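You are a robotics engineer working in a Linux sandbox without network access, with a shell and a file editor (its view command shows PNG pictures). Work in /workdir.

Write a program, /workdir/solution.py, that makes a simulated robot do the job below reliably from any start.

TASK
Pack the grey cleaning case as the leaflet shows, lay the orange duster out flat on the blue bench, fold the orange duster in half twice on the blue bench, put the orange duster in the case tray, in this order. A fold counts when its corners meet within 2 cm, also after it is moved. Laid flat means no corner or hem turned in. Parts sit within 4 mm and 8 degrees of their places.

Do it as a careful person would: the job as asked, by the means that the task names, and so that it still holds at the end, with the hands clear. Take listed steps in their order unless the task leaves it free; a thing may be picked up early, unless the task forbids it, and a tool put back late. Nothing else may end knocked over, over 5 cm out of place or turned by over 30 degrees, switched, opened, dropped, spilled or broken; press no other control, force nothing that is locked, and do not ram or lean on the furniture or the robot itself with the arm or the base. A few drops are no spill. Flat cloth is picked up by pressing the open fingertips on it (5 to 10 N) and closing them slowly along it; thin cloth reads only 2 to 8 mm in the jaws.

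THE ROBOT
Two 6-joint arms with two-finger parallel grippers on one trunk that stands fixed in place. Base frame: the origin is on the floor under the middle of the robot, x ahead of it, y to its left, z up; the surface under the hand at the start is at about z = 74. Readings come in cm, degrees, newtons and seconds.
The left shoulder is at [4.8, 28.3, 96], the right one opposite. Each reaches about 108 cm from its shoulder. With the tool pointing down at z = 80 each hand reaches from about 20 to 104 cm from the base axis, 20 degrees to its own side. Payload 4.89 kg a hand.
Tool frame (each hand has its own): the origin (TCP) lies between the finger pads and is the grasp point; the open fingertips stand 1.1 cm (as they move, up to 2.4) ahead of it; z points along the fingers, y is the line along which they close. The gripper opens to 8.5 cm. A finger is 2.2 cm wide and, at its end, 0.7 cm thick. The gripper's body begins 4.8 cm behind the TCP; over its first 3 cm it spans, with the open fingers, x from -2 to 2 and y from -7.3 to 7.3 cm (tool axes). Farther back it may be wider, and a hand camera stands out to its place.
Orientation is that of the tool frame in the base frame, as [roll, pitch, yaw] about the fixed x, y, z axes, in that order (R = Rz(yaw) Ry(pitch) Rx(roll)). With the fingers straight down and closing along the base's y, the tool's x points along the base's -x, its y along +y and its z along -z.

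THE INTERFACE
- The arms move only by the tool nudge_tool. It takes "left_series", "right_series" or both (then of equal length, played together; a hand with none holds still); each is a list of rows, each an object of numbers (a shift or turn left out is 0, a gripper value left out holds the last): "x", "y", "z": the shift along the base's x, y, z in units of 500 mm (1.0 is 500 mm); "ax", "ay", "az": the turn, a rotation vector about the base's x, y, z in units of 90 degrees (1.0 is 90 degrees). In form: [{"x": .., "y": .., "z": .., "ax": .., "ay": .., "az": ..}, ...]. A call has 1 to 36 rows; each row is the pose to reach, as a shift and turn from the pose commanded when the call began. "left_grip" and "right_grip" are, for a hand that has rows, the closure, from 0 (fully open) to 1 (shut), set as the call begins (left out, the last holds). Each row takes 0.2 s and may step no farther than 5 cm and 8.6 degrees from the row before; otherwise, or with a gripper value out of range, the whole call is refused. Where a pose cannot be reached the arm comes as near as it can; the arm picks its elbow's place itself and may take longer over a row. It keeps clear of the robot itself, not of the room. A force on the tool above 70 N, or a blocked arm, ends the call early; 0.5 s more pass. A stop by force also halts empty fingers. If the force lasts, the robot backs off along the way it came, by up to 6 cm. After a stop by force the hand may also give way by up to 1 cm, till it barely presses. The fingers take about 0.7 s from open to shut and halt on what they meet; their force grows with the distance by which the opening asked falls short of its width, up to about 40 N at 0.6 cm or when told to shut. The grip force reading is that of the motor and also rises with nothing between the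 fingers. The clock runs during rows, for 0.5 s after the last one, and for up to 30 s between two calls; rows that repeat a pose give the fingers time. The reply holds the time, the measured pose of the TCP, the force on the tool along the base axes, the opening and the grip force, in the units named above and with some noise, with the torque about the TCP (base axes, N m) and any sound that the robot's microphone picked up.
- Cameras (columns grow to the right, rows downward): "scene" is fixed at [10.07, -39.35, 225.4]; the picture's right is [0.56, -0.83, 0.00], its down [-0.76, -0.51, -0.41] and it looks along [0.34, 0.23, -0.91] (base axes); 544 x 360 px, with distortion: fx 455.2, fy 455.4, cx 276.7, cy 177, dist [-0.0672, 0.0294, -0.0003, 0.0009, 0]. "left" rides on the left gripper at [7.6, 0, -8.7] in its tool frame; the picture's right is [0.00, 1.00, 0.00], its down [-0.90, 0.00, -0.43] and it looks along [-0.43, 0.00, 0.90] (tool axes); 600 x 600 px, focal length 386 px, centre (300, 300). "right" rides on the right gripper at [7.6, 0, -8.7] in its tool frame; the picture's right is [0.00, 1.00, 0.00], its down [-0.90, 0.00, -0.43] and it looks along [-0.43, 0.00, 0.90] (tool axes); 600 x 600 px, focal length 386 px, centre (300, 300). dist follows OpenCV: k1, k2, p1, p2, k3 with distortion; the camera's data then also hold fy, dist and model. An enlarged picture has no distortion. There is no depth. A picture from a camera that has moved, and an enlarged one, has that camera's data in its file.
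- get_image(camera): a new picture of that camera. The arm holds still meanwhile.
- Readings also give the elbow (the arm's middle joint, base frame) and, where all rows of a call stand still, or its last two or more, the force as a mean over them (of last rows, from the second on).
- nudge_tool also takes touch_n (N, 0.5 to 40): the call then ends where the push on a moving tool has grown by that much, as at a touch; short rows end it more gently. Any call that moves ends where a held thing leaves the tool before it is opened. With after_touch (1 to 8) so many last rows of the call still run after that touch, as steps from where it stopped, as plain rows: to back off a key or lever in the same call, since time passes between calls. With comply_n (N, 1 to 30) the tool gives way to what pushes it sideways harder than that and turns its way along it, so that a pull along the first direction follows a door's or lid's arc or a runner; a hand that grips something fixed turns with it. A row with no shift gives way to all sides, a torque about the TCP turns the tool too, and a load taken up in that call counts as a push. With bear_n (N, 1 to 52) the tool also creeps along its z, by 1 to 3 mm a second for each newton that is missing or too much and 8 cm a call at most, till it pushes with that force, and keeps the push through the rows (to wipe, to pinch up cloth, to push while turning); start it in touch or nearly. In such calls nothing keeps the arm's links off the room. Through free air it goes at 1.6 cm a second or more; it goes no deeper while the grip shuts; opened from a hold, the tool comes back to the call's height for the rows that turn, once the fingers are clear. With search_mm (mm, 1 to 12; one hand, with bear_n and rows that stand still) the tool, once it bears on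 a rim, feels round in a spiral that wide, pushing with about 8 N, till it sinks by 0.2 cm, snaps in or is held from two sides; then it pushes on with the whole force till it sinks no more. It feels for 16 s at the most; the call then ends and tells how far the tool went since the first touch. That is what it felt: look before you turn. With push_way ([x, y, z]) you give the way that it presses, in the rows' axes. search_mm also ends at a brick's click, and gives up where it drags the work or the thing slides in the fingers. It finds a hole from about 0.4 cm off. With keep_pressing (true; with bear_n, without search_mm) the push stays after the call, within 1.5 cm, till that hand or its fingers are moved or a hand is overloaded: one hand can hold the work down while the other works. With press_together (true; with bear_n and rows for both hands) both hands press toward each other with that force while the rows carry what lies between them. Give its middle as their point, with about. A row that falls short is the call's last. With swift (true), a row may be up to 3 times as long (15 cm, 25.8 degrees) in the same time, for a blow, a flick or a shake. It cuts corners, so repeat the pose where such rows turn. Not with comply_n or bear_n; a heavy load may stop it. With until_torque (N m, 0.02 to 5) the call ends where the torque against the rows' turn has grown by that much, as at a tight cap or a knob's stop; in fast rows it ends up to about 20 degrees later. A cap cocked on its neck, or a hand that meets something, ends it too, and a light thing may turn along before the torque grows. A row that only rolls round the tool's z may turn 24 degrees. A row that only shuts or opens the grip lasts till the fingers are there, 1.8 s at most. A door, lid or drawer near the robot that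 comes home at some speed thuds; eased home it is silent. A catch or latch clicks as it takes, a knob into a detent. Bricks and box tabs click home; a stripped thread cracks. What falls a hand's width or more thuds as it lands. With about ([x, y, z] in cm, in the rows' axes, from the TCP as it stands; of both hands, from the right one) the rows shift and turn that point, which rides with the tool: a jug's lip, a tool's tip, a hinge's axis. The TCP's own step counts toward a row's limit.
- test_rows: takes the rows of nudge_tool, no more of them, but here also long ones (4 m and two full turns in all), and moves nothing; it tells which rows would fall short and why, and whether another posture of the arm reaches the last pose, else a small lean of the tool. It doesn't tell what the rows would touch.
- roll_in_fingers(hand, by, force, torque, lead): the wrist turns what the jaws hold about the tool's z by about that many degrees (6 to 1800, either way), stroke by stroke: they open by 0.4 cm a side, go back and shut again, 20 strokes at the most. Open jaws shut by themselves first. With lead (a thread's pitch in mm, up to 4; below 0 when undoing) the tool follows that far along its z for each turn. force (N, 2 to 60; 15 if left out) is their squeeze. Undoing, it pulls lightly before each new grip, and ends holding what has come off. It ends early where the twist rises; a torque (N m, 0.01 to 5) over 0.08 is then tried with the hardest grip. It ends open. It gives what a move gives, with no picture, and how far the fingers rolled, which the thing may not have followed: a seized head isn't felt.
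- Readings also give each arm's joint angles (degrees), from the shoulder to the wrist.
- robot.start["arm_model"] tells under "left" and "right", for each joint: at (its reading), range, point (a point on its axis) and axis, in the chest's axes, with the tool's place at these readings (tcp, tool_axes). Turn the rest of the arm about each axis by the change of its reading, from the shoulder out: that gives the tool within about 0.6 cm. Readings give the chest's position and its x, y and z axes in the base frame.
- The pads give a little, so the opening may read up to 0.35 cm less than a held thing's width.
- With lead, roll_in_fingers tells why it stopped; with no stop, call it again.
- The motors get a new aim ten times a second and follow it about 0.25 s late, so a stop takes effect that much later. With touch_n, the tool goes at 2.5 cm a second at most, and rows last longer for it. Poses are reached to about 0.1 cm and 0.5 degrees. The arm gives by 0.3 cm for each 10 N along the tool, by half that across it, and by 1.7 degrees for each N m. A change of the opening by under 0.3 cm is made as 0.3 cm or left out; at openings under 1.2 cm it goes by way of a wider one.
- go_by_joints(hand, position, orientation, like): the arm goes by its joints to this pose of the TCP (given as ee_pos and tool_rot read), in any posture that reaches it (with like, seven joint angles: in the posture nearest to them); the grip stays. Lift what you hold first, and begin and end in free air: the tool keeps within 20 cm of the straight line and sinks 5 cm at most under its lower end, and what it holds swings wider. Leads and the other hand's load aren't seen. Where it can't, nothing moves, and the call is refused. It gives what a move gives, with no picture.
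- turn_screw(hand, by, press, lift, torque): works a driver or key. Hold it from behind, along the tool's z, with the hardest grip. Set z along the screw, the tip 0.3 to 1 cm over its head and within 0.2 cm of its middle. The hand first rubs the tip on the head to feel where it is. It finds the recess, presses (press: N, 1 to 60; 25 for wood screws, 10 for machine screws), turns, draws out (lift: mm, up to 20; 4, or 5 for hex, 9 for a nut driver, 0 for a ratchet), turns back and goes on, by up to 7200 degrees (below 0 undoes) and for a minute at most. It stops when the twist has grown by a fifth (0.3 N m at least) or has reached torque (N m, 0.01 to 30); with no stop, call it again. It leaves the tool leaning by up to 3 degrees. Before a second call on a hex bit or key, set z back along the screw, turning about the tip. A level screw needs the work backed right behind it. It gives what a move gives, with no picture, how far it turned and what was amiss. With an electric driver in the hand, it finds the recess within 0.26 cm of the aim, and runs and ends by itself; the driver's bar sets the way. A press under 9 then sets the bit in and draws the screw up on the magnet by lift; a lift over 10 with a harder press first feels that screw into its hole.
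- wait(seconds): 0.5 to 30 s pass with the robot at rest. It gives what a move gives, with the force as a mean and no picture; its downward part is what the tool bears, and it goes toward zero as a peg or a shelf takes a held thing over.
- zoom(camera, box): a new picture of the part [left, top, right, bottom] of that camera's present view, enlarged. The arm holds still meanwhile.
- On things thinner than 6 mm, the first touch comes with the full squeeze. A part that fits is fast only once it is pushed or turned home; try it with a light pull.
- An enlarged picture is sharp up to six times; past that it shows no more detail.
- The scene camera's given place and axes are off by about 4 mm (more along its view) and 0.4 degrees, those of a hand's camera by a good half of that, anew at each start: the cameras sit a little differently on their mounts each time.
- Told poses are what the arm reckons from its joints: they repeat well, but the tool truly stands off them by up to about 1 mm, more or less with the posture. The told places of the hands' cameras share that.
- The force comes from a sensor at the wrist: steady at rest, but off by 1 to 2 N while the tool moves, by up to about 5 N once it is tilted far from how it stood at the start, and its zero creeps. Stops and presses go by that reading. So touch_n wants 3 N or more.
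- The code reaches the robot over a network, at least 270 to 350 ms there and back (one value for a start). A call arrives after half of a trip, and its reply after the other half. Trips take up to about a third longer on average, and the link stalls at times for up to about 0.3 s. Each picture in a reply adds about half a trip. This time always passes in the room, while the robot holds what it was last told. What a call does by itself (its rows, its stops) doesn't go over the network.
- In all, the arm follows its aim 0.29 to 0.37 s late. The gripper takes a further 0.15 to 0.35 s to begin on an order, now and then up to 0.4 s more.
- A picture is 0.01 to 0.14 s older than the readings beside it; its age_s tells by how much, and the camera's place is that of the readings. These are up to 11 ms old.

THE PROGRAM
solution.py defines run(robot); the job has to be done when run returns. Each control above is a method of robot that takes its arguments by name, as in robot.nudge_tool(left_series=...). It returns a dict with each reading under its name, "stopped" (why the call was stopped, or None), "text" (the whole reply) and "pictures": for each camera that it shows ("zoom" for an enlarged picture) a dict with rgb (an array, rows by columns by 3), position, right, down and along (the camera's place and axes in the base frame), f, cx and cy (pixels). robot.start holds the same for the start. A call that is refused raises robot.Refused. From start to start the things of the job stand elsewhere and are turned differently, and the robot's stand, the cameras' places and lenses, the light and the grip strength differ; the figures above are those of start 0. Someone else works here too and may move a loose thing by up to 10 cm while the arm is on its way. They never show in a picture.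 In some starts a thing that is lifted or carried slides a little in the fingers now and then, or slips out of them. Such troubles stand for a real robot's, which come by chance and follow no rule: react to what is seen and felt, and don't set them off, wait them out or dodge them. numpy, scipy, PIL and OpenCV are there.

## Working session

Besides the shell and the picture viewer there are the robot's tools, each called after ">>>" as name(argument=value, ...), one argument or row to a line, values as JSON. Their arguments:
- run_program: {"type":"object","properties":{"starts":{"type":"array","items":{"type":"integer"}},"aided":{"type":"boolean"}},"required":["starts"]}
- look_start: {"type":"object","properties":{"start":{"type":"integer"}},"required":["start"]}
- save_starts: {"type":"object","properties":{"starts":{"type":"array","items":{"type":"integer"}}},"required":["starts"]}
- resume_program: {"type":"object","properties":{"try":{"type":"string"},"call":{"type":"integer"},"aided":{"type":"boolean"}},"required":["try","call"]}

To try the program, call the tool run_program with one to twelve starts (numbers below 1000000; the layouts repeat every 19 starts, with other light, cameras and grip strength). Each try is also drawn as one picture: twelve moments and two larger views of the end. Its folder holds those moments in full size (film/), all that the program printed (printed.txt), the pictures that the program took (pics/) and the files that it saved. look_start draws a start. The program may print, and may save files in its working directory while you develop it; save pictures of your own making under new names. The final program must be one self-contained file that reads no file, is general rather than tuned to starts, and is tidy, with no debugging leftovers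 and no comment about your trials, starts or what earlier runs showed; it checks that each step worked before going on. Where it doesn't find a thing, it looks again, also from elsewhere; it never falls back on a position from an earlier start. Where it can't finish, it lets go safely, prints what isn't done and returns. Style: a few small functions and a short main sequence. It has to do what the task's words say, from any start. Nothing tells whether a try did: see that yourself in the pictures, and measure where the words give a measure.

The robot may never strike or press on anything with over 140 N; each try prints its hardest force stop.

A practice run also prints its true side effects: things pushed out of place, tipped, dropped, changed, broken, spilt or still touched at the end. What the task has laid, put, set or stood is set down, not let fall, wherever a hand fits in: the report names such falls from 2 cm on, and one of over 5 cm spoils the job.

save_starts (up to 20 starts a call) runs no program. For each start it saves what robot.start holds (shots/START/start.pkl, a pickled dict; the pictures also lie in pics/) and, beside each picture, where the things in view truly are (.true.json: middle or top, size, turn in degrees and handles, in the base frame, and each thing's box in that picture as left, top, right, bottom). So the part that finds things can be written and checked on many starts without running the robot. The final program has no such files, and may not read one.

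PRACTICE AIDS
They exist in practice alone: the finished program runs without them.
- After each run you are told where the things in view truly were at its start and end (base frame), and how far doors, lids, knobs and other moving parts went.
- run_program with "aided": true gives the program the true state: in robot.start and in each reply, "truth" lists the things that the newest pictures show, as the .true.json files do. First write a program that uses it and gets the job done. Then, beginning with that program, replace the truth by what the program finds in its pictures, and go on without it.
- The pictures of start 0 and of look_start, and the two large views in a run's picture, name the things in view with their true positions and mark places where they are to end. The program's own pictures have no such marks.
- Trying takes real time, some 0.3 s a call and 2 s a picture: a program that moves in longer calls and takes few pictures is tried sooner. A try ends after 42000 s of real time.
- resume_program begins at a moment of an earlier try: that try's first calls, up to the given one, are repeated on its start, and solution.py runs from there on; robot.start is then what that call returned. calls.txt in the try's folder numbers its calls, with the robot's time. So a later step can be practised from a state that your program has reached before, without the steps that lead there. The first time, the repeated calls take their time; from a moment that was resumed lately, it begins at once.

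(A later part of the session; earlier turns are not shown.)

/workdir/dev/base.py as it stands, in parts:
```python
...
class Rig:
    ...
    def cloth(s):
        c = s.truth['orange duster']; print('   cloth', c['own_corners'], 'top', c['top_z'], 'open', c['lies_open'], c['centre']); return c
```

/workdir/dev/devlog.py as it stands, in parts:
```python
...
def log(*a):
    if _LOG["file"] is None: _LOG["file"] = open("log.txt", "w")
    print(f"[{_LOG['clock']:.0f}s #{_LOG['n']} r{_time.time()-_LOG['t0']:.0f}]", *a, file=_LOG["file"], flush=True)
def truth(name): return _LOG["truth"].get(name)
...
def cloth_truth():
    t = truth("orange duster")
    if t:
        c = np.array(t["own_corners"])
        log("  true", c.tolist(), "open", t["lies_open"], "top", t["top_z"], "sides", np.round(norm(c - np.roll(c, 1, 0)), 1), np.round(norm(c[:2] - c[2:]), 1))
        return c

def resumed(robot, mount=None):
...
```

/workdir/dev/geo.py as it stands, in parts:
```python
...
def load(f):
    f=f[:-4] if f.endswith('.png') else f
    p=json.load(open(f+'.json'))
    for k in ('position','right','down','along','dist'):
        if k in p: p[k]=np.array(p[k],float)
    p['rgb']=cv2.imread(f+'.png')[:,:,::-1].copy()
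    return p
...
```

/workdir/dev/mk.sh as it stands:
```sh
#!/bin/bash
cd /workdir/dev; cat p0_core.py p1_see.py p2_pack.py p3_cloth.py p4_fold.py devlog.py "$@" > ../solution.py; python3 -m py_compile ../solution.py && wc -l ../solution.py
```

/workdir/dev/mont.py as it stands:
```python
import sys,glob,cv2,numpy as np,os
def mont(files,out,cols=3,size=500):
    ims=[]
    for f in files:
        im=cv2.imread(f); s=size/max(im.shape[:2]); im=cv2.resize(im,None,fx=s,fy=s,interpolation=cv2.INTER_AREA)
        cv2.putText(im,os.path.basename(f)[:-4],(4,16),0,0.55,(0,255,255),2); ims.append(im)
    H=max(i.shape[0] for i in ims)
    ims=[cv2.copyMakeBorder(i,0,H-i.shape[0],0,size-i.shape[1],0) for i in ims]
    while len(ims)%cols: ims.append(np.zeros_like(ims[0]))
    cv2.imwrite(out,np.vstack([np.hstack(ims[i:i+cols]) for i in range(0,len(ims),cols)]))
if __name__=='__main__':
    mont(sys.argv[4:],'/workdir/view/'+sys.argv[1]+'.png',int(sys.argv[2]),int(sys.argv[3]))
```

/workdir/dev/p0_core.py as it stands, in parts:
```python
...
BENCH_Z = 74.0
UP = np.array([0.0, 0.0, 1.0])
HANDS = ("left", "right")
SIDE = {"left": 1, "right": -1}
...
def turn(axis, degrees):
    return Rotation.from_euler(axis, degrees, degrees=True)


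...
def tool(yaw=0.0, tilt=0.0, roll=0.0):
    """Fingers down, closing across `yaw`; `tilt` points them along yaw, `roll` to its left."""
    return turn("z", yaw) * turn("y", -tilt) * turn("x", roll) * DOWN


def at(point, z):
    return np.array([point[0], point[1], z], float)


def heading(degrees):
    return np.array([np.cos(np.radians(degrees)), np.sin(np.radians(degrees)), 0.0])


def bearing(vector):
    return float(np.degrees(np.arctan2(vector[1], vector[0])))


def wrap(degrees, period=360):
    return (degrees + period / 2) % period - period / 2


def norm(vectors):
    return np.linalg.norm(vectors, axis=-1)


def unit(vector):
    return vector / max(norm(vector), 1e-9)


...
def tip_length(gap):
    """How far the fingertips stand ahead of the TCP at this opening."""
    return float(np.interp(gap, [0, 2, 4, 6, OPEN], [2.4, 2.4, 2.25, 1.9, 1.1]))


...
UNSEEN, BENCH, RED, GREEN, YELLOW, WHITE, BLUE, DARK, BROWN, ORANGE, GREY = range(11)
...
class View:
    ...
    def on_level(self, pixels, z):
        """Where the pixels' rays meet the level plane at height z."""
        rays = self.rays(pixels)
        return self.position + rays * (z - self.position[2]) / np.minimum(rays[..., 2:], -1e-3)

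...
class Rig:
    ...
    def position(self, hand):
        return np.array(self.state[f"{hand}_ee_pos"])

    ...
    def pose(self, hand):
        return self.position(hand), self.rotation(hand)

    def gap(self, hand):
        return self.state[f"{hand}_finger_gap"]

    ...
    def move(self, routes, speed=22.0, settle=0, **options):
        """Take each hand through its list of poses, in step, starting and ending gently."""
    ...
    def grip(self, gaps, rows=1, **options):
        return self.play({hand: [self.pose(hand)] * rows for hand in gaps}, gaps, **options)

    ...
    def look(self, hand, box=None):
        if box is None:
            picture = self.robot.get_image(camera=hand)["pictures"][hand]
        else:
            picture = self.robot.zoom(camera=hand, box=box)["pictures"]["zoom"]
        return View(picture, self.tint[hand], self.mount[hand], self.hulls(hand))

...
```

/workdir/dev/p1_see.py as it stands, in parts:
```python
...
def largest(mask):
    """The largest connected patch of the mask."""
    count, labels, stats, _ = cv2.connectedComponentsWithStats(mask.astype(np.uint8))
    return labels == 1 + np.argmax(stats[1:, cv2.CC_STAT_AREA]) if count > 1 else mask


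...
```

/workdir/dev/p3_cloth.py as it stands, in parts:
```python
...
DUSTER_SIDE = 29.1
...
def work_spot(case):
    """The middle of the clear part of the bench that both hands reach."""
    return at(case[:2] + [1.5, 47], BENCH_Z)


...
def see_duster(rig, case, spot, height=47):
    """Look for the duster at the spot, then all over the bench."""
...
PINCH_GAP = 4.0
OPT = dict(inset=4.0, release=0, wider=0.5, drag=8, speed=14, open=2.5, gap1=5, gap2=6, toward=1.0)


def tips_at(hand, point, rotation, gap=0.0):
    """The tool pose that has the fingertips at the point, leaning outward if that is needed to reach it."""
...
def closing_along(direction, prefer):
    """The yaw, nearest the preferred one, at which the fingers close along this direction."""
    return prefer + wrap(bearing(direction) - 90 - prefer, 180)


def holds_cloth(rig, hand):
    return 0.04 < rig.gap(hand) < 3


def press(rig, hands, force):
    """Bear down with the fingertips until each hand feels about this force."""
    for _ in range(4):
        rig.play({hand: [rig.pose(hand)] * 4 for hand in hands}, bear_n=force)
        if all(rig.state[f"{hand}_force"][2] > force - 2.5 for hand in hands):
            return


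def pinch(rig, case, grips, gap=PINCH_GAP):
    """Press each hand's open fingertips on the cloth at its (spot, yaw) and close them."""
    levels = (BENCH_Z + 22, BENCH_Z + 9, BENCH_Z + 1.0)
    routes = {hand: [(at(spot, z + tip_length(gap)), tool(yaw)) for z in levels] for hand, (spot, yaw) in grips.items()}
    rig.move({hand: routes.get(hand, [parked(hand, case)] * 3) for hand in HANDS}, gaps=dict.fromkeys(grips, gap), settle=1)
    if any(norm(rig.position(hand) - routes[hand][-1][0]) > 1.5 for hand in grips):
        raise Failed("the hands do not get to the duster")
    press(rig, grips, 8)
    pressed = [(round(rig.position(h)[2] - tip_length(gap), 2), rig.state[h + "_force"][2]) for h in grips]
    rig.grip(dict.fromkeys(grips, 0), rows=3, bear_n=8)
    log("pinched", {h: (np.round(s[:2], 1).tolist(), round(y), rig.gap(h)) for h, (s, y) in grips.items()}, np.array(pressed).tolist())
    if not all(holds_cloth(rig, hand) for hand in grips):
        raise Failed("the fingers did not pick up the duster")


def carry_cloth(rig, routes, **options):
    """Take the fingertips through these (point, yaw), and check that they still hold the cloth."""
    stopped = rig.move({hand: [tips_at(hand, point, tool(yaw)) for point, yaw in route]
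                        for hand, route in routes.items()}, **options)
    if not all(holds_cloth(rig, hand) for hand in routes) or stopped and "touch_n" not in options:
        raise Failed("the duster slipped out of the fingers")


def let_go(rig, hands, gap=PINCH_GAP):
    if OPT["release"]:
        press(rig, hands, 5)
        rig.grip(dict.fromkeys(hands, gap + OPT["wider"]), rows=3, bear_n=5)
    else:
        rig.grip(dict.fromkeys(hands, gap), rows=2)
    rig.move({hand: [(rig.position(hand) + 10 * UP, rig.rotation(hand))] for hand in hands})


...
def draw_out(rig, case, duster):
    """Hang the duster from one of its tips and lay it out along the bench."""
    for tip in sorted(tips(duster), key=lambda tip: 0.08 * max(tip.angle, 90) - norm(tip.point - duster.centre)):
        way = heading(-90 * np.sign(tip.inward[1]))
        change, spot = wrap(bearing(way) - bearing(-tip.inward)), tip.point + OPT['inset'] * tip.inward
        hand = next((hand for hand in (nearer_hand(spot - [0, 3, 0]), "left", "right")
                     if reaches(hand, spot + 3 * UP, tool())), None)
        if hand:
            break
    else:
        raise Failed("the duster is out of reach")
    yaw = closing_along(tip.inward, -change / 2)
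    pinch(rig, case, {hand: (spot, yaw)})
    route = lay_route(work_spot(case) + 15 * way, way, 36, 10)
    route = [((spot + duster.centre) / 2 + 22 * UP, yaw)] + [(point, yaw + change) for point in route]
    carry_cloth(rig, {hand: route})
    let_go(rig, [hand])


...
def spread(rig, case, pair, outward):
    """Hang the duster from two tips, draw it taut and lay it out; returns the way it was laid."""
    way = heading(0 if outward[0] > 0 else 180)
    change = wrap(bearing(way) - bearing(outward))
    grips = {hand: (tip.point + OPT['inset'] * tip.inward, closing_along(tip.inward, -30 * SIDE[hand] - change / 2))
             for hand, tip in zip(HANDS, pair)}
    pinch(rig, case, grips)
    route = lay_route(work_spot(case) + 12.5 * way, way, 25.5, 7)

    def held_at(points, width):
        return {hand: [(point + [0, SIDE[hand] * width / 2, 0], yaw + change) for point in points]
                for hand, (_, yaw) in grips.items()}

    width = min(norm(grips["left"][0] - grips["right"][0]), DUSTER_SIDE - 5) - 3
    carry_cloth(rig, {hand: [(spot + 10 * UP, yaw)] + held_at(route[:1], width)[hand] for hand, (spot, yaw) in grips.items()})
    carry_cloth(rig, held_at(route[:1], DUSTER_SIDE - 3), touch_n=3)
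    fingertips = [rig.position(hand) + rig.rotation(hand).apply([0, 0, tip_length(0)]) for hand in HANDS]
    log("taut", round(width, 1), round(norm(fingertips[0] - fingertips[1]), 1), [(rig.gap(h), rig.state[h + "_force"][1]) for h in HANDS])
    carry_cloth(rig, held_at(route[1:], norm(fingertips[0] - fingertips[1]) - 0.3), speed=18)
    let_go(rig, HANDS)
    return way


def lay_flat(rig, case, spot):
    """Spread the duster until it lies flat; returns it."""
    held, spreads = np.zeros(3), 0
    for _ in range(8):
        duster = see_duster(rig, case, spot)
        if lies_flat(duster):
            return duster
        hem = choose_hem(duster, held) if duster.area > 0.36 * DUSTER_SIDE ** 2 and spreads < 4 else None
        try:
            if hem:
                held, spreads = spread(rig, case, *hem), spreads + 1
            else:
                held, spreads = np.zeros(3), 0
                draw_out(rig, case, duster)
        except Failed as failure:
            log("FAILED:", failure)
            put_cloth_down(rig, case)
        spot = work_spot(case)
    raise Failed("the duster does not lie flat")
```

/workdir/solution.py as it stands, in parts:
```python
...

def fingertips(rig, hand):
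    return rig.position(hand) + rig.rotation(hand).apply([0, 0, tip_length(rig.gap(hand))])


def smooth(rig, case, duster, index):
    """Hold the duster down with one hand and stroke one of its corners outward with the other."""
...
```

```bash
cd /workdir; cat > dev/x4.py <<'E'

def run(robot):
    rig = resumed(robot)
    rig.move({"left": [(np.array([55, 30, 100.]), tool(-90))], "right": [(np.array([55, -10, 100.]), tool(80))]}, settle=1)
    for cx, cy in ((60, 5), (48, 8), (70, 0)):
      for ang in (0, 45, 70, 85, -45, -70):
        out = []
        for sep, lean in ((10.5, 0), (10.5, 8), (10.5, 15), (8.5, 15), (8.5, 22)):
            kw = {}
            for hand in HANDS:
                across = heading(90 - ang) * SIDE[hand]
                yaw = -90 * SIDE[hand] - ang
                r = tool(yaw, lean)
                p = np.array([cx, cy, 74.2]) + across * sep / 2 - r.apply([0, 0, 2.3])
                p0, r0 = rig.pose(hand)
                row = [*(p - p0) / 50, *(r * r0.inv()).as_rotvec(degrees=True) / 90]
                kw[hand + "_series"] = [dict(zip(("x", "y", "z", "ax", "ay", "az"), map(float, row)))]
            try: t = robot.test_rows(**kw)["text"]
            except robot.Refused as e: t = "REF " + str(e)
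            out.append(t)
        log(cx, cy, ang, " || ".join(o.replace("\n", " ")[:400] for o in out))
E
dev/mk.sh x4.py; python3 - <<'E'
import json,glob
r=[]
for d in sorted(glob.glob('/workdir/shots/*'),key=lambda s:int(s.split('/')[-1]))[:19]:
    f=glob.glob(d+'/**/*scene.true.json',recursive=True)
    if not f: continue
    t=json.load(open(f[0])); t=t if isinstance(t,list) else t.get('things',t)
    c=[x for x in t if x['name']=='grey cleaning case'][0]
    r.append((d.split('/')[-1],c['centre'][:2],c.get('turn') or c.get('yaw') or c.get('turn_deg')))
print(r)
E
```

```text
1366 ../solution.pyTraceback (most recent call last):
  File "<stdin>", line 7, in <module>
IndexError: list index out of range
```

>>> resume_program(
  try="008_start3",
  call=267,
  aided=true,
)

```text
start 3: the program ran to its end; ended at 730 s after 93 calls; force stops 0; side effects: none; picture: runs/012_start3/film.png
truly, at the start (base frame, cm): contact cleaner can middle [49.1, 33.6, 80.2], turned -89.0 degrees; swab tube middle [44.9, 0.9, 78.4], turned 133.0 degrees; polish jar middle [57.0, 7.4, 76.7], turned 74.0 degrees; dusting brush middle [56.8, 24.8, 74.8], turned -117.0 degrees; spirit bottle middle [50.3, 40.6, 78.1], turned 8.0 degrees; dial oil vial middle [51.6, 16.1, 77.9], turned -91.0 degrees; orange duster middle [69.6, 23.5, 76.1], its own corners [[65.3, 21.3, 74.1], [71.4, 15.5, 74.1], [63.8, 23.5, 74.7], [72.0, 34.8, 74.1]], 23% lying open; blue bench top [74.8, -3.5, 74.0], turned -90.0 degrees; case tray top [54.7, -34.0, 74.4], turned -90.0 degrees; grey cleaning case middle [58.3, -34.0, 75.8], turned -90.0 degrees; leaflet middle [87.1, -39.0, 87.3], turned -87.0 degrees
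truly, at the end (base frame, cm): contact cleaner can middle [68.6, -24.0, 80.8], turned 57.0 degrees; swab tube middle [68.5, -28.4, 79.0], turned 123.0 degrees; polish jar middle [68.6, -32.8, 77.4], turned 76.0 degrees; dusting brush middle [68.6, -36.9, 80.7], turned -90.0 degrees; spirit bottle middle [68.6, -40.4, 78.7], turned 8.0 degrees; dial oil vial middle [68.6, -44.1, 78.5], turned 79.0 degrees; orange duster middle [57.5, 12.5, 74.2], its own corners [[43.5, -1.9, 74.1], [71.1, -1.1, 75.4], [71.8, 27.4, 74.5], [43.2, 26.7, 74.3]], 98% lying open; blue bench top [74.8, -3.5, 74.0], turned -90.0 degrees; case tray top [54.7, -33.6, 74.4], turned -90.0 degrees; grey cleaning case middle [58.3, -33.6, 75.8], turned -90.0 degrees
```

```bash
cd /workdir; head -1 runs/012_start3/log.txt | cut -c1-900; python3 - <<'E'
import re
for l in open('/workdir/runs/012_start3/log.txt'):
    head=l.split(']')[1].split()[:3]
    parts=l.split('||')
    print(head,[('MEET' if 'other arm' in p else 'short' if re.search('short|not reach',p) and 'no row' not in p.lower() else 'ok') for p in parts])
E
grep -ho "grey cleaning case[^}]*" shots/*/pics/*scene.true.json 2>/dev/null | head -2 | cut -c1-200; ls shots/0 shots/0/* | head -20
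```

```text
[696s #3 r5] 60 5 0 every row is in reach || every row is in reach || every row is in reach || every row is in reach || every row is in reach
['60', '5', '0'] ['ok', 'ok', 'ok', 'ok', 'ok']
['60', '5', '45'] ['ok', 'ok', 'ok', 'ok', 'ok']
['60', '5', '70'] ['MEET', 'ok', 'ok', 'ok', 'ok']
['60', '5', '85'] ['MEET', 'ok', 'ok', 'ok', 'ok']
['60', '5', '-45'] ['ok', 'ok', 'ok', 'ok', 'ok']
['60', '5', '-70'] ['ok', 'ok', 'ok', 'ok', 'ok']
['48', '8', '0'] ['ok', 'ok', 'ok', 'ok', 'ok']
['48', '8', '45'] ['ok', 'ok', 'ok', 'ok', 'ok']
['48', '8', '70'] ['MEET', 'ok', 'ok', 'ok', 'ok']
['48', '8', '85'] ['MEET', 'ok', 'ok', 'ok', 'ok']
['48', '8', '-45'] ['ok', 'ok', 'ok', 'ok', 'ok']
['48', '8', '-70'] ['ok', 'ok', 'ok', 'ok', 'ok']
['70', '0', '0'] ['ok', 'ok', 'ok', 'ok', 'ok']
['70', '0', '45'] ['ok', 'ok', 'ok', 'ok', 'ok']
['70', '0', '70'] ['MEET', 'ok', 'ok', 'ok', 'ok']
['70', '0', '85'] ['MEET', 'ok', 'ok', 'ok', 'ok']
['70', '0', '-45'] ['ok', 'ok', 'ok', 'ok', 'ok']
['70', '0', '-70'] ['MEET', 'ok', 'ok', 'ok', 'ok']
grey cleaning case", "centre": [53.3, -44.0, 75.8], "size": [25.0, 28.0, 3.6], "yaw": -90.0, "tilt": 0, "foot_top_z": [74.0, 77.6], "box": [305, 228, 413, 327]
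grey cleaning case", "centre": [53.3, -29.0, 75.8], "size": [25.0, 28.0, 3.6], "yaw": -90.0, "tilt": 0, "foot_top_z": [74.0, 77.6], "box": [290, 248, 421, 338]
shots/0/start.pkl

shots/0:
pics
start.pkl

shots/0/pics:
000_left.json
000_left.png
000_left.true.json
000_right.json
000_right.png
000_right.true.json
000_scene.json
000_scene.png
000_scene.true.json
```

```bash
cd /workdir; cp dev/p3_cloth.py dev/old_p3.txt; cp dev/p4_fold.py dev/old_p4.txt; python3 - <<'E'
import re
p='/workdir/dev/p3_cloth.py'; s=open(p).read()
s=s.replace('''OPT = dict(inset=4.0, release=0, wider=0.5, drag=8, speed=14, open=2.5, gap1=5, gap2=6, toward=1.0)
''','''PINCH_INSET = 4.0
''').replace("OPT['inset']","PINCH_INSET")
s=s.replace('''    """Press each hand's open fingertips on the cloth at its (spot, yaw) and close them."""
    levels = (BENCH_Z + 22, BENCH_Z + 9, BENCH_Z + 1.0)
    routes = {hand: [(at(spot, z + tip_length(gap)), tool(yaw)) for z in levels] for hand, (spot, yaw) in grips.items()}
''','''    """Press each hand's open fingertips on the cloth at its (spot, rotation) and close them."""
    routes = {hand: [(spot + height * UP - rotation.apply([0, 0, tip_length(gap)]), rotation) for height in (22, 9, 1)]
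              for hand, (spot, rotation) in grips.items()}
''')
s=s.replace('''{h: (np.round(s[:2], 1).tolist(), round(y), rig.gap(h)) for h, (s, y) in grips.items()}''','''{h: (np.round(s[:2], 1).tolist(), rig.gap(h)) for h, (s, y) in grips.items()}''')
s=s.replace('''    """Take the fingertips through these (point, yaw), and check that they still hold the cloth."""
    stopped = rig.move({hand: [tips_at(hand, point, tool(yaw)) for point, yaw in route]
                        for hand, route in routes.items()}, **options)
''','''    """Take the fingertips through these (point, rotation), and check that they still hold the cloth."""
    stopped = rig.move({hand: [tips_at(hand, *step) for step in route] for hand, route in routes.items()}, **options)
''')
s=s.replace('''    if OPT["release"]:
        press(rig, hands, 5)
        rig.grip(dict.fromkeys(hands, gap + OPT["wider"]), rows=3, bear_n=5)
    else:
        rig.grip(dict.fromkeys(hands, gap), rows=2)
''','''    rig.grip(dict.fromkeys(hands, gap), rows=2)
''')
s=s.replace('''    pinch(rig, case, {hand: (spot, yaw)})
''','''    pinch(rig, case, {hand: (spot, tool(yaw))})
''').replace('''    route = [((spot + duster.centre) / 2 + 22 * UP, yaw)] + [(point, yaw + change) for point in route]
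''','''    route = [((spot + duster.centre) / 2 + 22 * UP, tool(yaw))] + [(point, tool(yaw + change)) for point in route]
''')
s=s.replace('''    grips = {hand: (tip.point + PINCH_INSET * tip.inward, closing_along(tip.inward, -30 * SIDE[hand] - change / 2))
''','''    grips = {hand: (tip.point + PINCH_INSET * tip.inward, tool(closing_along(tip.inward, -30 * SIDE[hand] - change / 2)))
''').replace('''        return {hand: [(point + [0, SIDE[hand] * width / 2, 0], yaw + change) for point in points]
                for hand, (_, yaw) in grips.items()}
''','''        return {hand: [(point + [0, SIDE[hand] * width / 2, 0], turn("z", change) * rotation) for point in points]
                for hand, (_, rotation) in grips.items()}
''').replace('''{hand: [(spot + 10 * UP, yaw)] + held_at(route[:1], width)[hand] for hand, (spot, yaw) in grips.items()})''','''{hand: [(spot + 10 * UP, rotation)] + held_at(route[:1], width)[hand]
                      for hand, (spot, rotation) in grips.items()})''')
s=s.replace('''    fingertips = [rig.position(hand) + rig.rotation(hand).apply([0, 0, tip_length(0)]) for hand in HANDS]
    log("taut", round(width, 1), round(norm(fingertips[0] - fingertips[1]), 1), [(rig.gap(h), rig.state[h + "_force"][1]) for h in HANDS])
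    carry_cloth(rig, held_at(route[1:], norm(fingertips[0] - fingertips[1]) - 0.3), speed=18)
''','''    width = norm(fingertips(rig, "left") - fingertips(rig, "right"))
    log("taut", round(width, 1), [(rig.gap(h), rig.state[h + "_force"][1]) for h in HANDS])
    carry_cloth(rig, held_at(route[1:], width - 0.3), speed=18)
''').replace('''def holds_cloth(rig, hand):''','''def fingertips(rig, hand):
    return rig.position(hand) + rig.rotation(hand).apply([0, 0, tip_length(rig.gap(hand))])


def holds_cloth(rig, hand):''').replace("for _ in range(8):\n        duster = see_duster","for _ in range(24):\n        duster = see_duster")
open(p,'w').write(s)
E
cat > dev/p4_fold.py <<'E'


# ---------------------------------------------------------------- folding

OPT = dict(inset=4.0, side=1.8, land=4.0, lean=10, low=0.8, open=4.0, slack=0.3, drag=7)


def end_grips(ends):
    """For the two corners of one end, each hand's (spot, rotation), with its camera facing in; and the outward way."""
    across = unit(ends[0] - ends[1])
    outward = np.cross(across, UP) * np.sign(np.cross(across, UP) @ (ends[0] - ends[2]))
    return {hand: (end - OPT["inset"] * outward - OPT["side"] * SIDE[hand] * across, tool(bearing(-SIDE[hand] * across), OPT["lean"]))
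            for hand, end in zip(HANDS, ends)}, outward


def lower_corner(rig, hand, direction):
    """The duster's farthest point on the bench in this direction, as the hand's camera shows it."""
    view = rig.look(hand)
    rows, columns = np.nonzero(largest(cv2.morphologyEx((view.colours == ORANGE).astype(np.uint8), cv2.MORPH_OPEN, np.ones((3, 3)))))
    points = view.on_level(np.stack([columns, rows], axis=1), BENCH_Z + 0.2)
    return points[np.argmax(points @ direction)]


def fold(rig, case, duster, toward, way):
    """Hang the duster from its end that faces `toward`, lay its lower half down and the held half over it."""
    order = np.argsort(-duster.corners @ toward)
    ends = sorted(duster.corners[order[:2]], key=lambda corner: -corner[1])
    grips, outward = end_grips([*ends, duster.centre])
    change = turn("z", wrap(bearing(way) - bearing(outward)))
    width = norm(grips["left"][0] - grips["right"][0]) - OPT["slack"]
    across = change.apply(unit(ends[0] - ends[1]))

    def held_at(points, across):
        return {hand: [(point + SIDE[hand] * width / 2 * across, change * rotation) for point in points]
                for hand, (_, rotation) in grips.items()}

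    pinch(rig, case, grips)
    end, hang = work_spot(case) + 1 * way, DUSTER_SIDE - OPT["inset"] - 1
    turning = end - 12.5 * way + 9.5 * UP
    route = [turning + (hang - 9.5 + OPT["drag"] + 3) * way + (hang - 7) * UP, turning + (hang - 9.5 + OPT["drag"] - 2) * way + (hang - 12) * UP, turning, turning, end - 6.5 * way + 6.5 * UP]
    back = -outward * 6
    carry_cloth(rig, {hand: [(spot + back + 12 * UP, rotation)] + held_at(route, across)[hand] for hand, (spot, rotation) in grips.items()}, speed=18, settle=2)
    corners = [lower_corner(rig, hand, way + SIDE[hand] * across) for hand in HANDS]
    log("lower corners", np.round(corners, 1)[:, :2].tolist(), "planned", np.round(end + OPT["land"] * way, 1), "width", round(width, 1), round(norm(corners[0] - corners[1]), 1)); cloth_truth()
    across = unit(corners[0] - corners[1])
    end = at(np.mean(corners, axis=0), BENCH_Z) - OPT["land"] * unit(way - (way @ across) * across)
    carry_cloth(rig, held_at([end - 0.5 * way + 3.2 * UP, end + OPT["low"] * UP], across), speed=10, settle=1)
    rig.look("left"); rig.look("right"); cloth_truth()
    log("tips", [np.round(fingertips(rig, h), 1).tolist() for h in HANDS])
    let_go(rig, HANDS, OPT["open"])
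    rig.look("left"); rig.look("right")
E
cat >> dev/devlog.py <<'E'

def fold_truth(way):
    """true corner mismatches as (along way, across, up)"""
    t = truth("orange duster")
    if not t: return
    c = np.array(t["own_corners"]); R = np.array([way, np.cross(UP, way), UP])
    pairs = [(i, j) for i in range(4) for j in range(i) if norm(c[i] - c[j]) < 8]
    log("  MISS", [(np.round(R @ (c[i] - c[j]) * np.sign(c[i][2] - c[j][2] + 1e-6), 1).tolist(), round(float(norm(c[i] - c[j])), 1)) for i, j in pairs], "top", t["top_z"])
E
cat > dev/x3.py <<'E'


def run(robot):
    rig = resumed(robot, [0.08, -0.011, -0.168, 0.229, 0.14, 0.066]); case = np.array([58.33, -33.54, 0])
    duster = see_duster(rig, case, work_spot(case))
    fold(rig, case, duster, heading(180), heading(200))
    duster = see_duster(rig, case, work_spot(case), 32); fold_truth(heading(200))
    fold(rig, case, duster, heading(110), heading(180))
    duster = see_duster(rig, case, work_spot(case), 25); fold_truth(heading(180))
E
dev/mk.sh x3.py
cat > /tmp/pics.sh <<'E'
#!/bin/bash
# pics.sh run cols size [first] : montage of the try's pictures
cd /workdir; python3 dev/mont.py a $2 $3 $(ls runs/$1/pics/*.png | sed -n "${4:-1},${5:-\$}p")
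E
chmod +x /tmp/pics.sh
```

```text
1363 ../solution.py
```

>>> resume_program(
  try="008_start3",
  call=267,
  aided=true,
)

```text
start 3: the program ran to its end; ended at 775 s after 40 calls; force stops 0; side effects: none; picture: runs/013_start3/film.png
truly, at the start (base frame, cm): contact cleaner can middle [49.1, 33.6, 80.2], turned -89.0 degrees; swab tube middle [44.9, 0.9, 78.4], turned 133.0 degrees; polish jar middle [57.0, 7.4, 76.7], turned 74.0 degrees; dusting brush middle [56.8, 24.8, 74.8], turned -117.0 degrees; spirit bottle middle [50.3, 40.6, 78.1], turned 8.0 degrees; dial oil vial middle [51.6, 16.1, 77.9], turned -91.0 degrees; orange duster middle [69.6, 23.5, 76.1], its own corners [[65.3, 21.3, 74.1], [71.4, 15.5, 74.1], [63.8, 23.5, 74.7], [72.0, 34.8, 74.1]], 23% lying open; blue bench top [74.8, -3.5, 74.0], turned -90.0 degrees; case tray top [54.7, -34.0, 74.4], turned -90.0 degrees; grey cleaning case middle [58.3, -34.0, 75.8], turned -90.0 degrees; leaflet middle [87.1, -39.0, 87.3], turned -87.0 degrees
truly, at the end (base frame, cm): contact cleaner can middle [68.6, -24.0, 80.8], turned 57.0 degrees; swab tube middle [68.5, -28.4, 79.0], turned 123.0 degrees; polish jar middle [68.6, -32.8, 77.4], turned 76.0 degrees; dusting brush middle [68.6, -36.9, 80.7], turned -90.0 degrees; spirit bottle middle [68.6, -40.4, 78.7], turned 8.0 degrees; dial oil vial middle [68.6, -44.1, 78.5], turned 79.0 degrees; orange duster middle [59.8, 12.9, 74.7], its own corners [[54.1, 5.6, 74.7], [53.3, 7.7, 75.5], [54.4, 6.4, 74.8], [55.0, 6.9, 74.8]], 25% lying open; blue bench top [74.8, -3.5, 74.0], turned -90.0 degrees; case tray top [54.7, -33.6, 74.4], turned -90.0 degrees
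```

```bash
cd /workdir; sed -E 's/ r[0-9]+\]/]/' runs/013_start3/log.txt | cut -c1-220; /tmp/pics.sh 013_start3 6 320 4
```

```text
[694s #4] duster 836 sides [28.4 27.9 27.8 28.5] corners [[71.9, 26.9], [43.6, 26.2], [43.7, -1.6], [71.5, -1.6]]
[694s #4]   true [[43.5, -1.9, 74.1], [71.1, -1.1, 75.4], [71.8, 27.4, 74.5], [43.2, 26.7, 74.3]] open 0.98 top 75.4 sides [28.6 27.6 28.5 28.6] [40.7 39.4]
[710s #8] pinched {'left': ([47.6, 24.4], 0.24), 'right': ([47.7, 0.2], 0.27)} [[74.29, 8.5], [74.23, 7.4]]
[716s #11] lower corners [[48.8, 25.9], [59.5, -0.8]] planned [55.1 11.7 74. ] width 24.0 28.7
[716s #11]   true [[67.5, 1.1, 78.8], [59.0, 0.7, 74.1], [48.8, 26.3, 74.1], [58.5, 28.3, 78.2]] open 0.57 top 81.9 sides [28.7  9.7 27.6 10.7] [31.7 27.9]
[720s #14]   true [[60.3, 0.2, 74.3], [59.1, 0.9, 74.1], [47.6, 25.7, 74.1], [51.5, 24.4, 75.3]] open 0.49 top 76.4 sides [25.8  1.4 27.3  4.3] [28.5 24.7]
[720s #14] tips [[53.5, 25.2, 74.8], [62.3, 3.0, 74.8]]
[734s #22] duster 427 sides [14.1 28.9 12.9 30.1] corners [[60.6, 31.4], [47.7, 25.7], [59.7, -0.5], [72.0, 3.6]]
[734s #22]   true [[58.6, 0.0, 74.3], [59.1, 1.0, 74.1], [47.3, 25.9, 74.1], [48.5, 24.6, 74.8]] open 0.51 top 76.4 sides [26.6  1.1 27.6  1.9] [28.3 25.9]
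[734s #22]   MISS [([0.8, 0.8, 0.2], 1.1), ([-0.7, 1.6, 0.7], 1.9)] top 76.4
[749s #26] pinched {'left': ([60.6, 27.0], 0.36), 'right': ([51.0, 22.8], 0.27)} [[74.27, 7.4], [74.23, 9.0]]
[756s #29] lower corners [[52.1, 19.5], [54.0, 5.8]] planned [54.8 13.5 74. ] width 10.2 13.9
[756s #29]   true [[54.3, 5.6, 74.7], [53.6, 7.8, 75.6], [62.6, 6.3, 79.4], [64.1, 7.0, 79.0]] open 0.29 top 81.8 sides [10.8  2.5  9.9  1.7] [ 9.6 11.1]
[760s #32]   true [[54.2, 5.6, 74.7], [53.4, 7.7, 75.5], [54.9, 6.1, 74.7], [56.5, 6.7, 74.4]] open 0.24 top 77.5 sides [2.6 2.4 2.3 1.7] [0.9 3.4]
[760s #32] tips [[56.3, 18.3, 74.8], [57.8, 8.2, 74.9]]
[774s #40] duster 219 sides [14.3 14.  14.3 13.9] corners [[52.9, 20.0], [54.2, 5.8], [68.2, 6.4], [66.8, 20.6]]
[774s #40]   true [[54.1, 5.6, 74.7], [53.3, 7.7, 75.5], [54.4, 6.4, 74.8], [55.0, 6.9, 74.8]] open 0.25 top 77.5 sides [1.6 2.4 1.8 0.8] [0.9 2. ]
[774s #40]   MISS [([0.8, -2.1, 0.8], 2.4), ([-0.3, -0.8, 0.1], 0.9), ([1.1, -1.3, 0.7], 1.8), ([-0.9, -1.3, 0.1], 1.6), ([1.7, -0.8, 0.7], 2.0), ([-0.6, -0.5, 0.0], 0.8)] top 77.5
```

View /workdir/view/a.png

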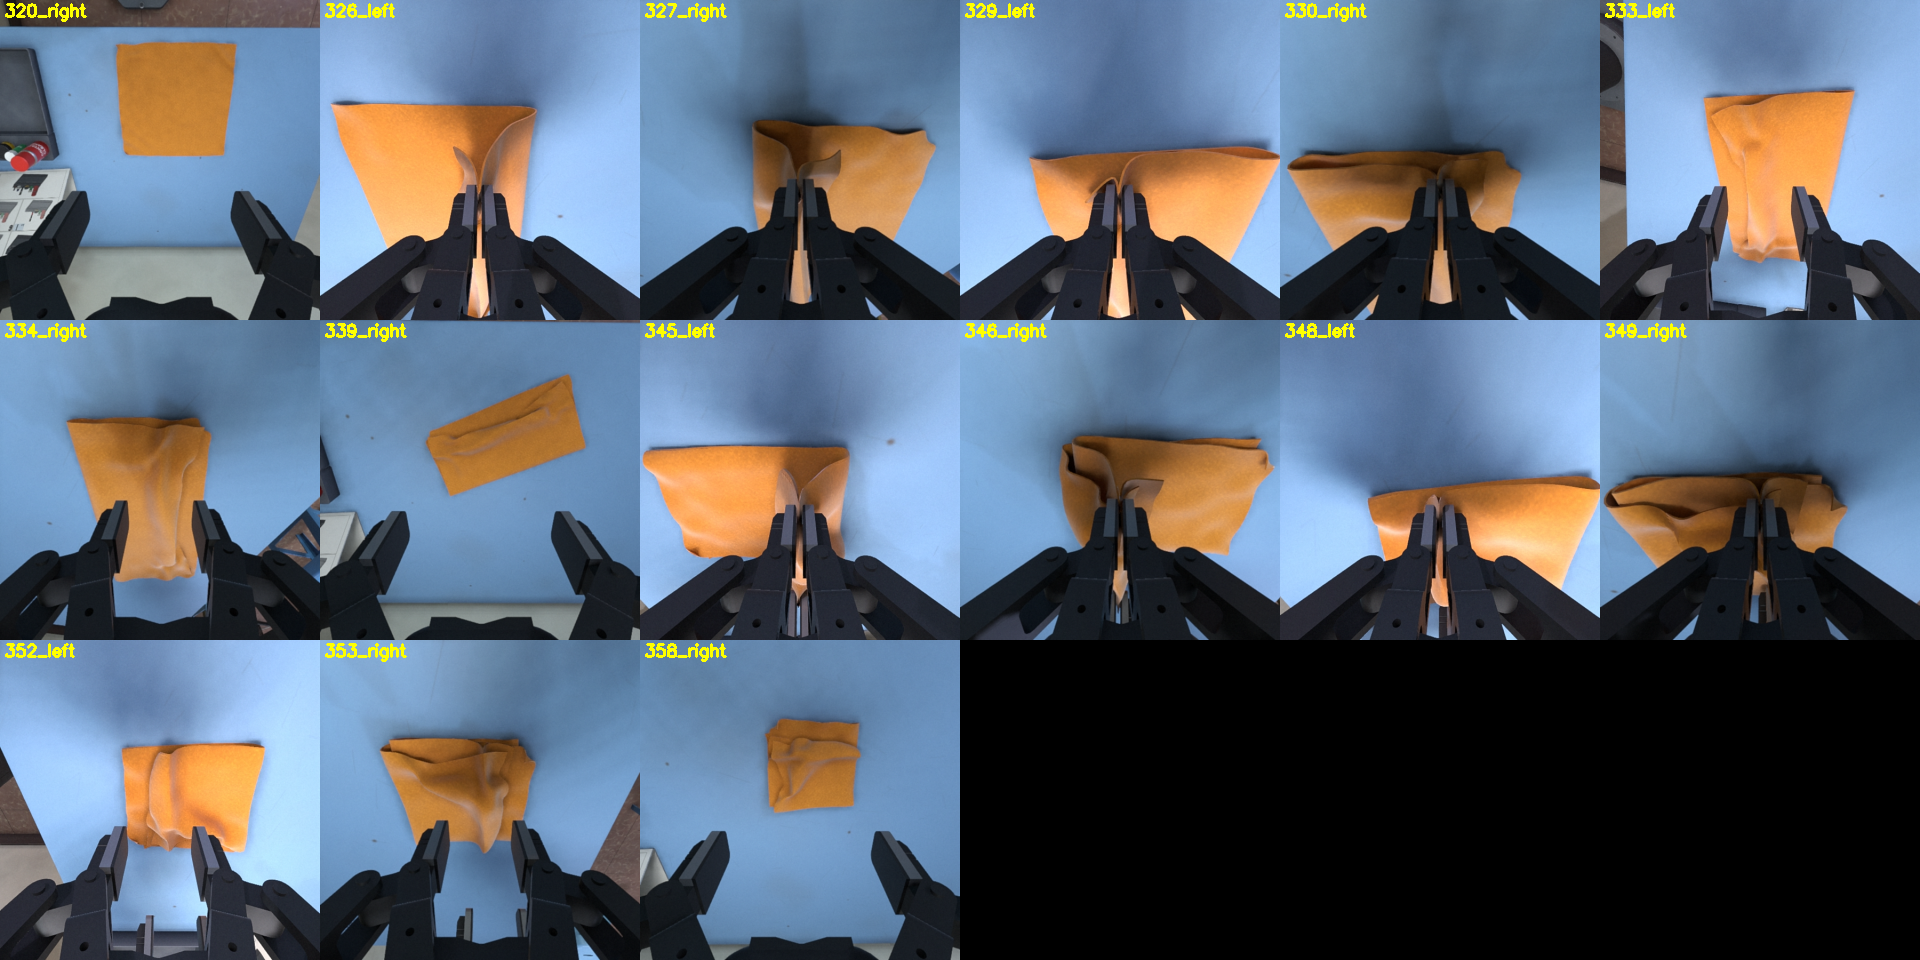

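```bash
cd /workdir; python3 - <<'E'
import cv2,numpy as np
P='/workdir/runs/013_start3/pics/'
def c(n,x,y,w): return cv2.resize(cv2.imread(P+n+'.png')[y:y+w,x:x+w],(480,480),interpolation=cv2.INTER_CUBIC)
a=[c('327_right',430,180,160),c('330_right',340,220,200),c('334_right',220,150,220),c('333_left',130,150,220)]
b=[c('346_right',420,180,170),c('349_right',310,250,220),c('353_right',150,150,300),c('358_right',215,125,220)]
cv2.imwrite('/workdir/view/a.png',np.vstack([np.hstack(a),np.hstack(b)]))
E
```

```text
(no output)
```

View /workdir/view/a.png

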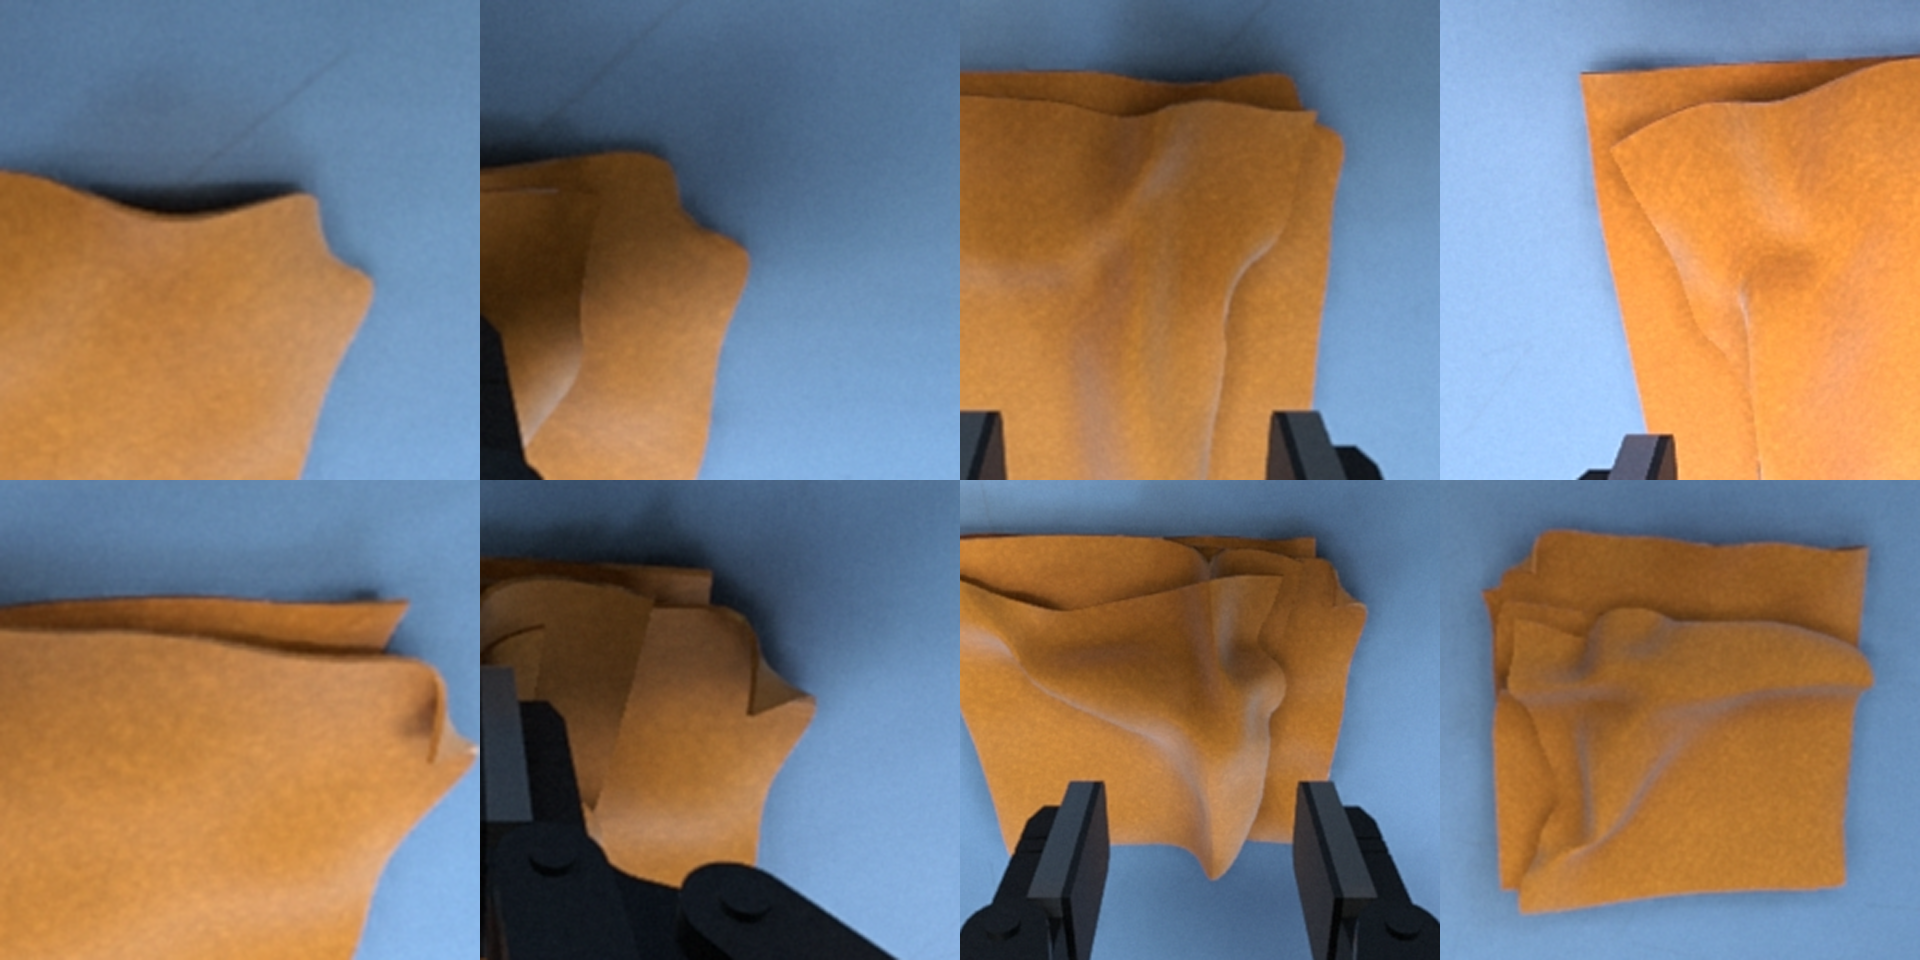

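```bash
cd /workdir; for d in runs/007_start*; do echo -n "$(basename $d): "; python3 - $d <<'E'
import re,sys,ast
o=[]
for l in open(sys.argv[1]+'/log.txt'):
    m=re.search(r'true (\[\[.*?\]\]) open ([\d.]+)',l)
    if m:
        c=ast.literal_eval(m[1]); o.append(m[2]+':'+''.join(str(min(9,int((p[2]-74)*4))) for p in c))
print(' '.join(o))
E
done; SPAN=38 python3 dev/cm.py 6 310 007_start0:-1 007_start1:-1 007_start3:-1 007_start4:-1 007_start5:-1 007_start6:-1 007_start8:-1 007_start11:-1 007_start13:-1 007_start15:-1; cat dev/cm.py | head -30
```

```text
007_start0: 0.22:0280 0.46:0021 0.58:4011 0.59:1010 0.48:0081 0.57:2311 0.59:2122 0.73:0120
007_start1: 0.24:0091 0.8:0100 0.3:8401 0.45:0000 0.53:0300 0.7:0090 0.79:0029 0.77:0519
007_start10: 
007_start11: 0.22:0090 0.29:0091 0.73:0000 0.79:0020 0.94:1010 0.95:1040 0.21:3009 0.44:2204
007_start13: 0.29:0000 0.37:1003 0.45:0004 0.95:2012 0.96:2014 0.74:2026 0.9:3002 0.74:2004
007_start15: 0.23:0092 0.49:0400 0.68:1000 0.71:1000 0.17:9032 0.41:2051 0.67:2090 0.7:0090
007_start3: 0.23:0020 0.32:0000 0.38:0400 0.48:0001 0.49:0000 0.96:0520 0.97:0310 0.95:0410
007_start4: 0.2:0092 0.44:1000 0.57:1000 0.2:7009 0.32:1021 0.49:2310 0.56:3000 0.72:4000
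007_start5: 0.2:0090 0.45:0100 0.55:0010 0.51:0010 0.23:5600 0.26:0200 0.42:0000 0.45:0000
007_start6: 0.23:0090 0.38:0000 0.25:1000 0.36:0011 0.42:0000 0.38:0000 0.51:0237 0.92:1100
007_start8: 0.23:0000 0.37:0290 0.44:0000 0.42:0010 0.2:0210 0.38:0900 0.4:0000 0.71:2010
007_start9: 
"""montage of rectified duster pictures: cm.py cols size run[:from[:to]] ..."""
import sys; sys.path.insert(0,'/workdir/dev')
from offline import *; from data import *
def rect(run,n,size,span=48,z=74.2):
    v=view_of(pic(run,n)); d,w=trace(v,z)
    c=d.centre; g=(np.arange(size)-size/2)*span/size
    pts=np.stack(np.broadcast_arrays(c[0]-g[:,None],c[1]-g[None,:],z),-1)
    px=v.pixels(pts).astype(np.float32)
    im=cv2.remap(np.ascontiguousarray(v.picture['rgb'][...,::-1]),px[...,0],px[...,1],cv2.INTER_CUBIC)
    P=lambda p:(int(size/2-(p[1]-c[1])*size/span),int(size/2-(p[0]-c[0])*size/span))
    if os.path.exists(run+'/truth.jsonl'):
        t=truth_at(truths(run),n).get('orange duster')
        for i,p in enumerate(t['own_corners']): cv2.circle(im,P(p),3,(0,0,0) if p[2]<74.5 else (255,255,255),-1)
    cv2.putText(im,f"{run.split('start')[-1]} #{n}",(4,14),0,0.5,(0,255,255),2)
    return im,P
if __name__=='__main__':
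    cols,size=int(sys.argv[1]),int(sys.argv[2]); ims=[]; span=float(os.environ.get('SPAN',48))
    for a in sys.argv[3:]:
        a=a.split(':'); run='/workdir/runs/'+a[0]; lo=int(a[1]) if len(a)>1 else 0; hi=int(a[2]) if len(a)>2 else 9999
        im=None
        for l in open(run+'/log.txt'):
            m=re.match(r'\[\d+s #(\d+) r\d+\] (duster|pinched)',l)
            if not m or not lo<=int(m[1])<=hi: continue
            if m[2]=='duster': im,P=rect(run,int(m[1]),size,span); ims.append(im)
            elif im is not None:
                for x,y,yaw in re.findall(r'\(\[([-\d.]+), ([-\d.]+)\], (-?\d+)',l):
                    p=np.array([float(x),float(y),0]); e=2*heading(int(yaw)+90); cv2.line(im,P(p-e),P(p+e),(255,0,0),2)
    while len(ims)%cols: ims.append(np.zeros_like(ims[0]))
    cv2.imwrite('/workdir/view/a.png',np.vstack([np.hstack(ims[i:i+cols]) for i in range(0,len(ims),cols)]))
```

View /workdir/view/a.png

```text
read_image /workdir/view/a.png failed: ret.returncode=1, ret.stderr=b'convert: the picture is 1860x4340 pixels; each side may be at most 4096\n'
```

```bash
cd /workdir; sed -E 's/ r[0-9]+\]/]/' runs/009_start3/log.txt | cut -c1-200;  /tmp/pics.sh 009_start3 4 480 4
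```

```text
[694s #4] duster 837 sides [28.4 27.9 28.  28.4] corners [[72.0, 26.9], [43.6, 26.3], [43.7, -1.6], [71.7, -1.5]]
[694s #4]   true [[43.5, -1.9, 74.1], [71.1, -1.1, 75.4], [71.8, 27.4, 74.5], [43.2, 26.7, 74.3]] open 0.98 top 75.4 sides [28.6 27.6 28.5 28.6] [40.7 39.4]
[711s #11] smoothed [[2.8, -1.7, 11.2], [-2.2, 2.8, 2.6]]
[720s #16] duster 790 sides [27.8 27.9 27.6 27.6] corners [[71.4, 25.8], [43.6, 26.5], [44.6, -1.4], [72.2, -1.8]]
[720s #16]   true [[44.4, -1.6, 74.1], [71.9, -1.5, 75.1], [71.2, 26.4, 74.5], [43.1, 26.9, 74.3]] open 0.92 top 75.1 sides [28.5 27.5 27.9 28.1] [38.8 40.5]
[736s #22] pinched {'left': ([57.5, 24.0], -88, 0.99), 'right': ([58.3, 0.6], 92, 0.24)} [[74.12, 6.7], [74.1, 8.7]]
[754s #29] duster 401 sides [13.  28.5 13.6 28.5] corners [[62.2, 28.9], [49.2, 28.2], [51.4, -0.2], [64.9, 0.6]]
[754s #29]   true [[63.0, -0.2, 74.7], [64.8, 0.8, 75.2], [61.9, 29.3, 74.9], [62.7, 28.8, 74.1]] open 0.48 top 76.5 sides [29.   2.1 28.6  1.2] [29.5 28.1]
[766s #32] pinched {'right': ([57.9, 14.4], 3, 0.36)} [[74.06, 7.8]]
[780s #38] duster 214 sides [15.3 14.9 14.6 13.4] corners [[51.0, 19.1], [50.3, 3.8], [65.2, 3.3], [64.3, 17.8]]
[780s #38]   true [[63.4, 16.6, 74.7], [62.9, 13.5, 74.1], [63.7, 17.8, 75.6], [64.1, 17.1, 74.8]] open 0.25 top 77.5 sides [0.9 3.2 4.6 1.1] [1.5 3.9]
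```

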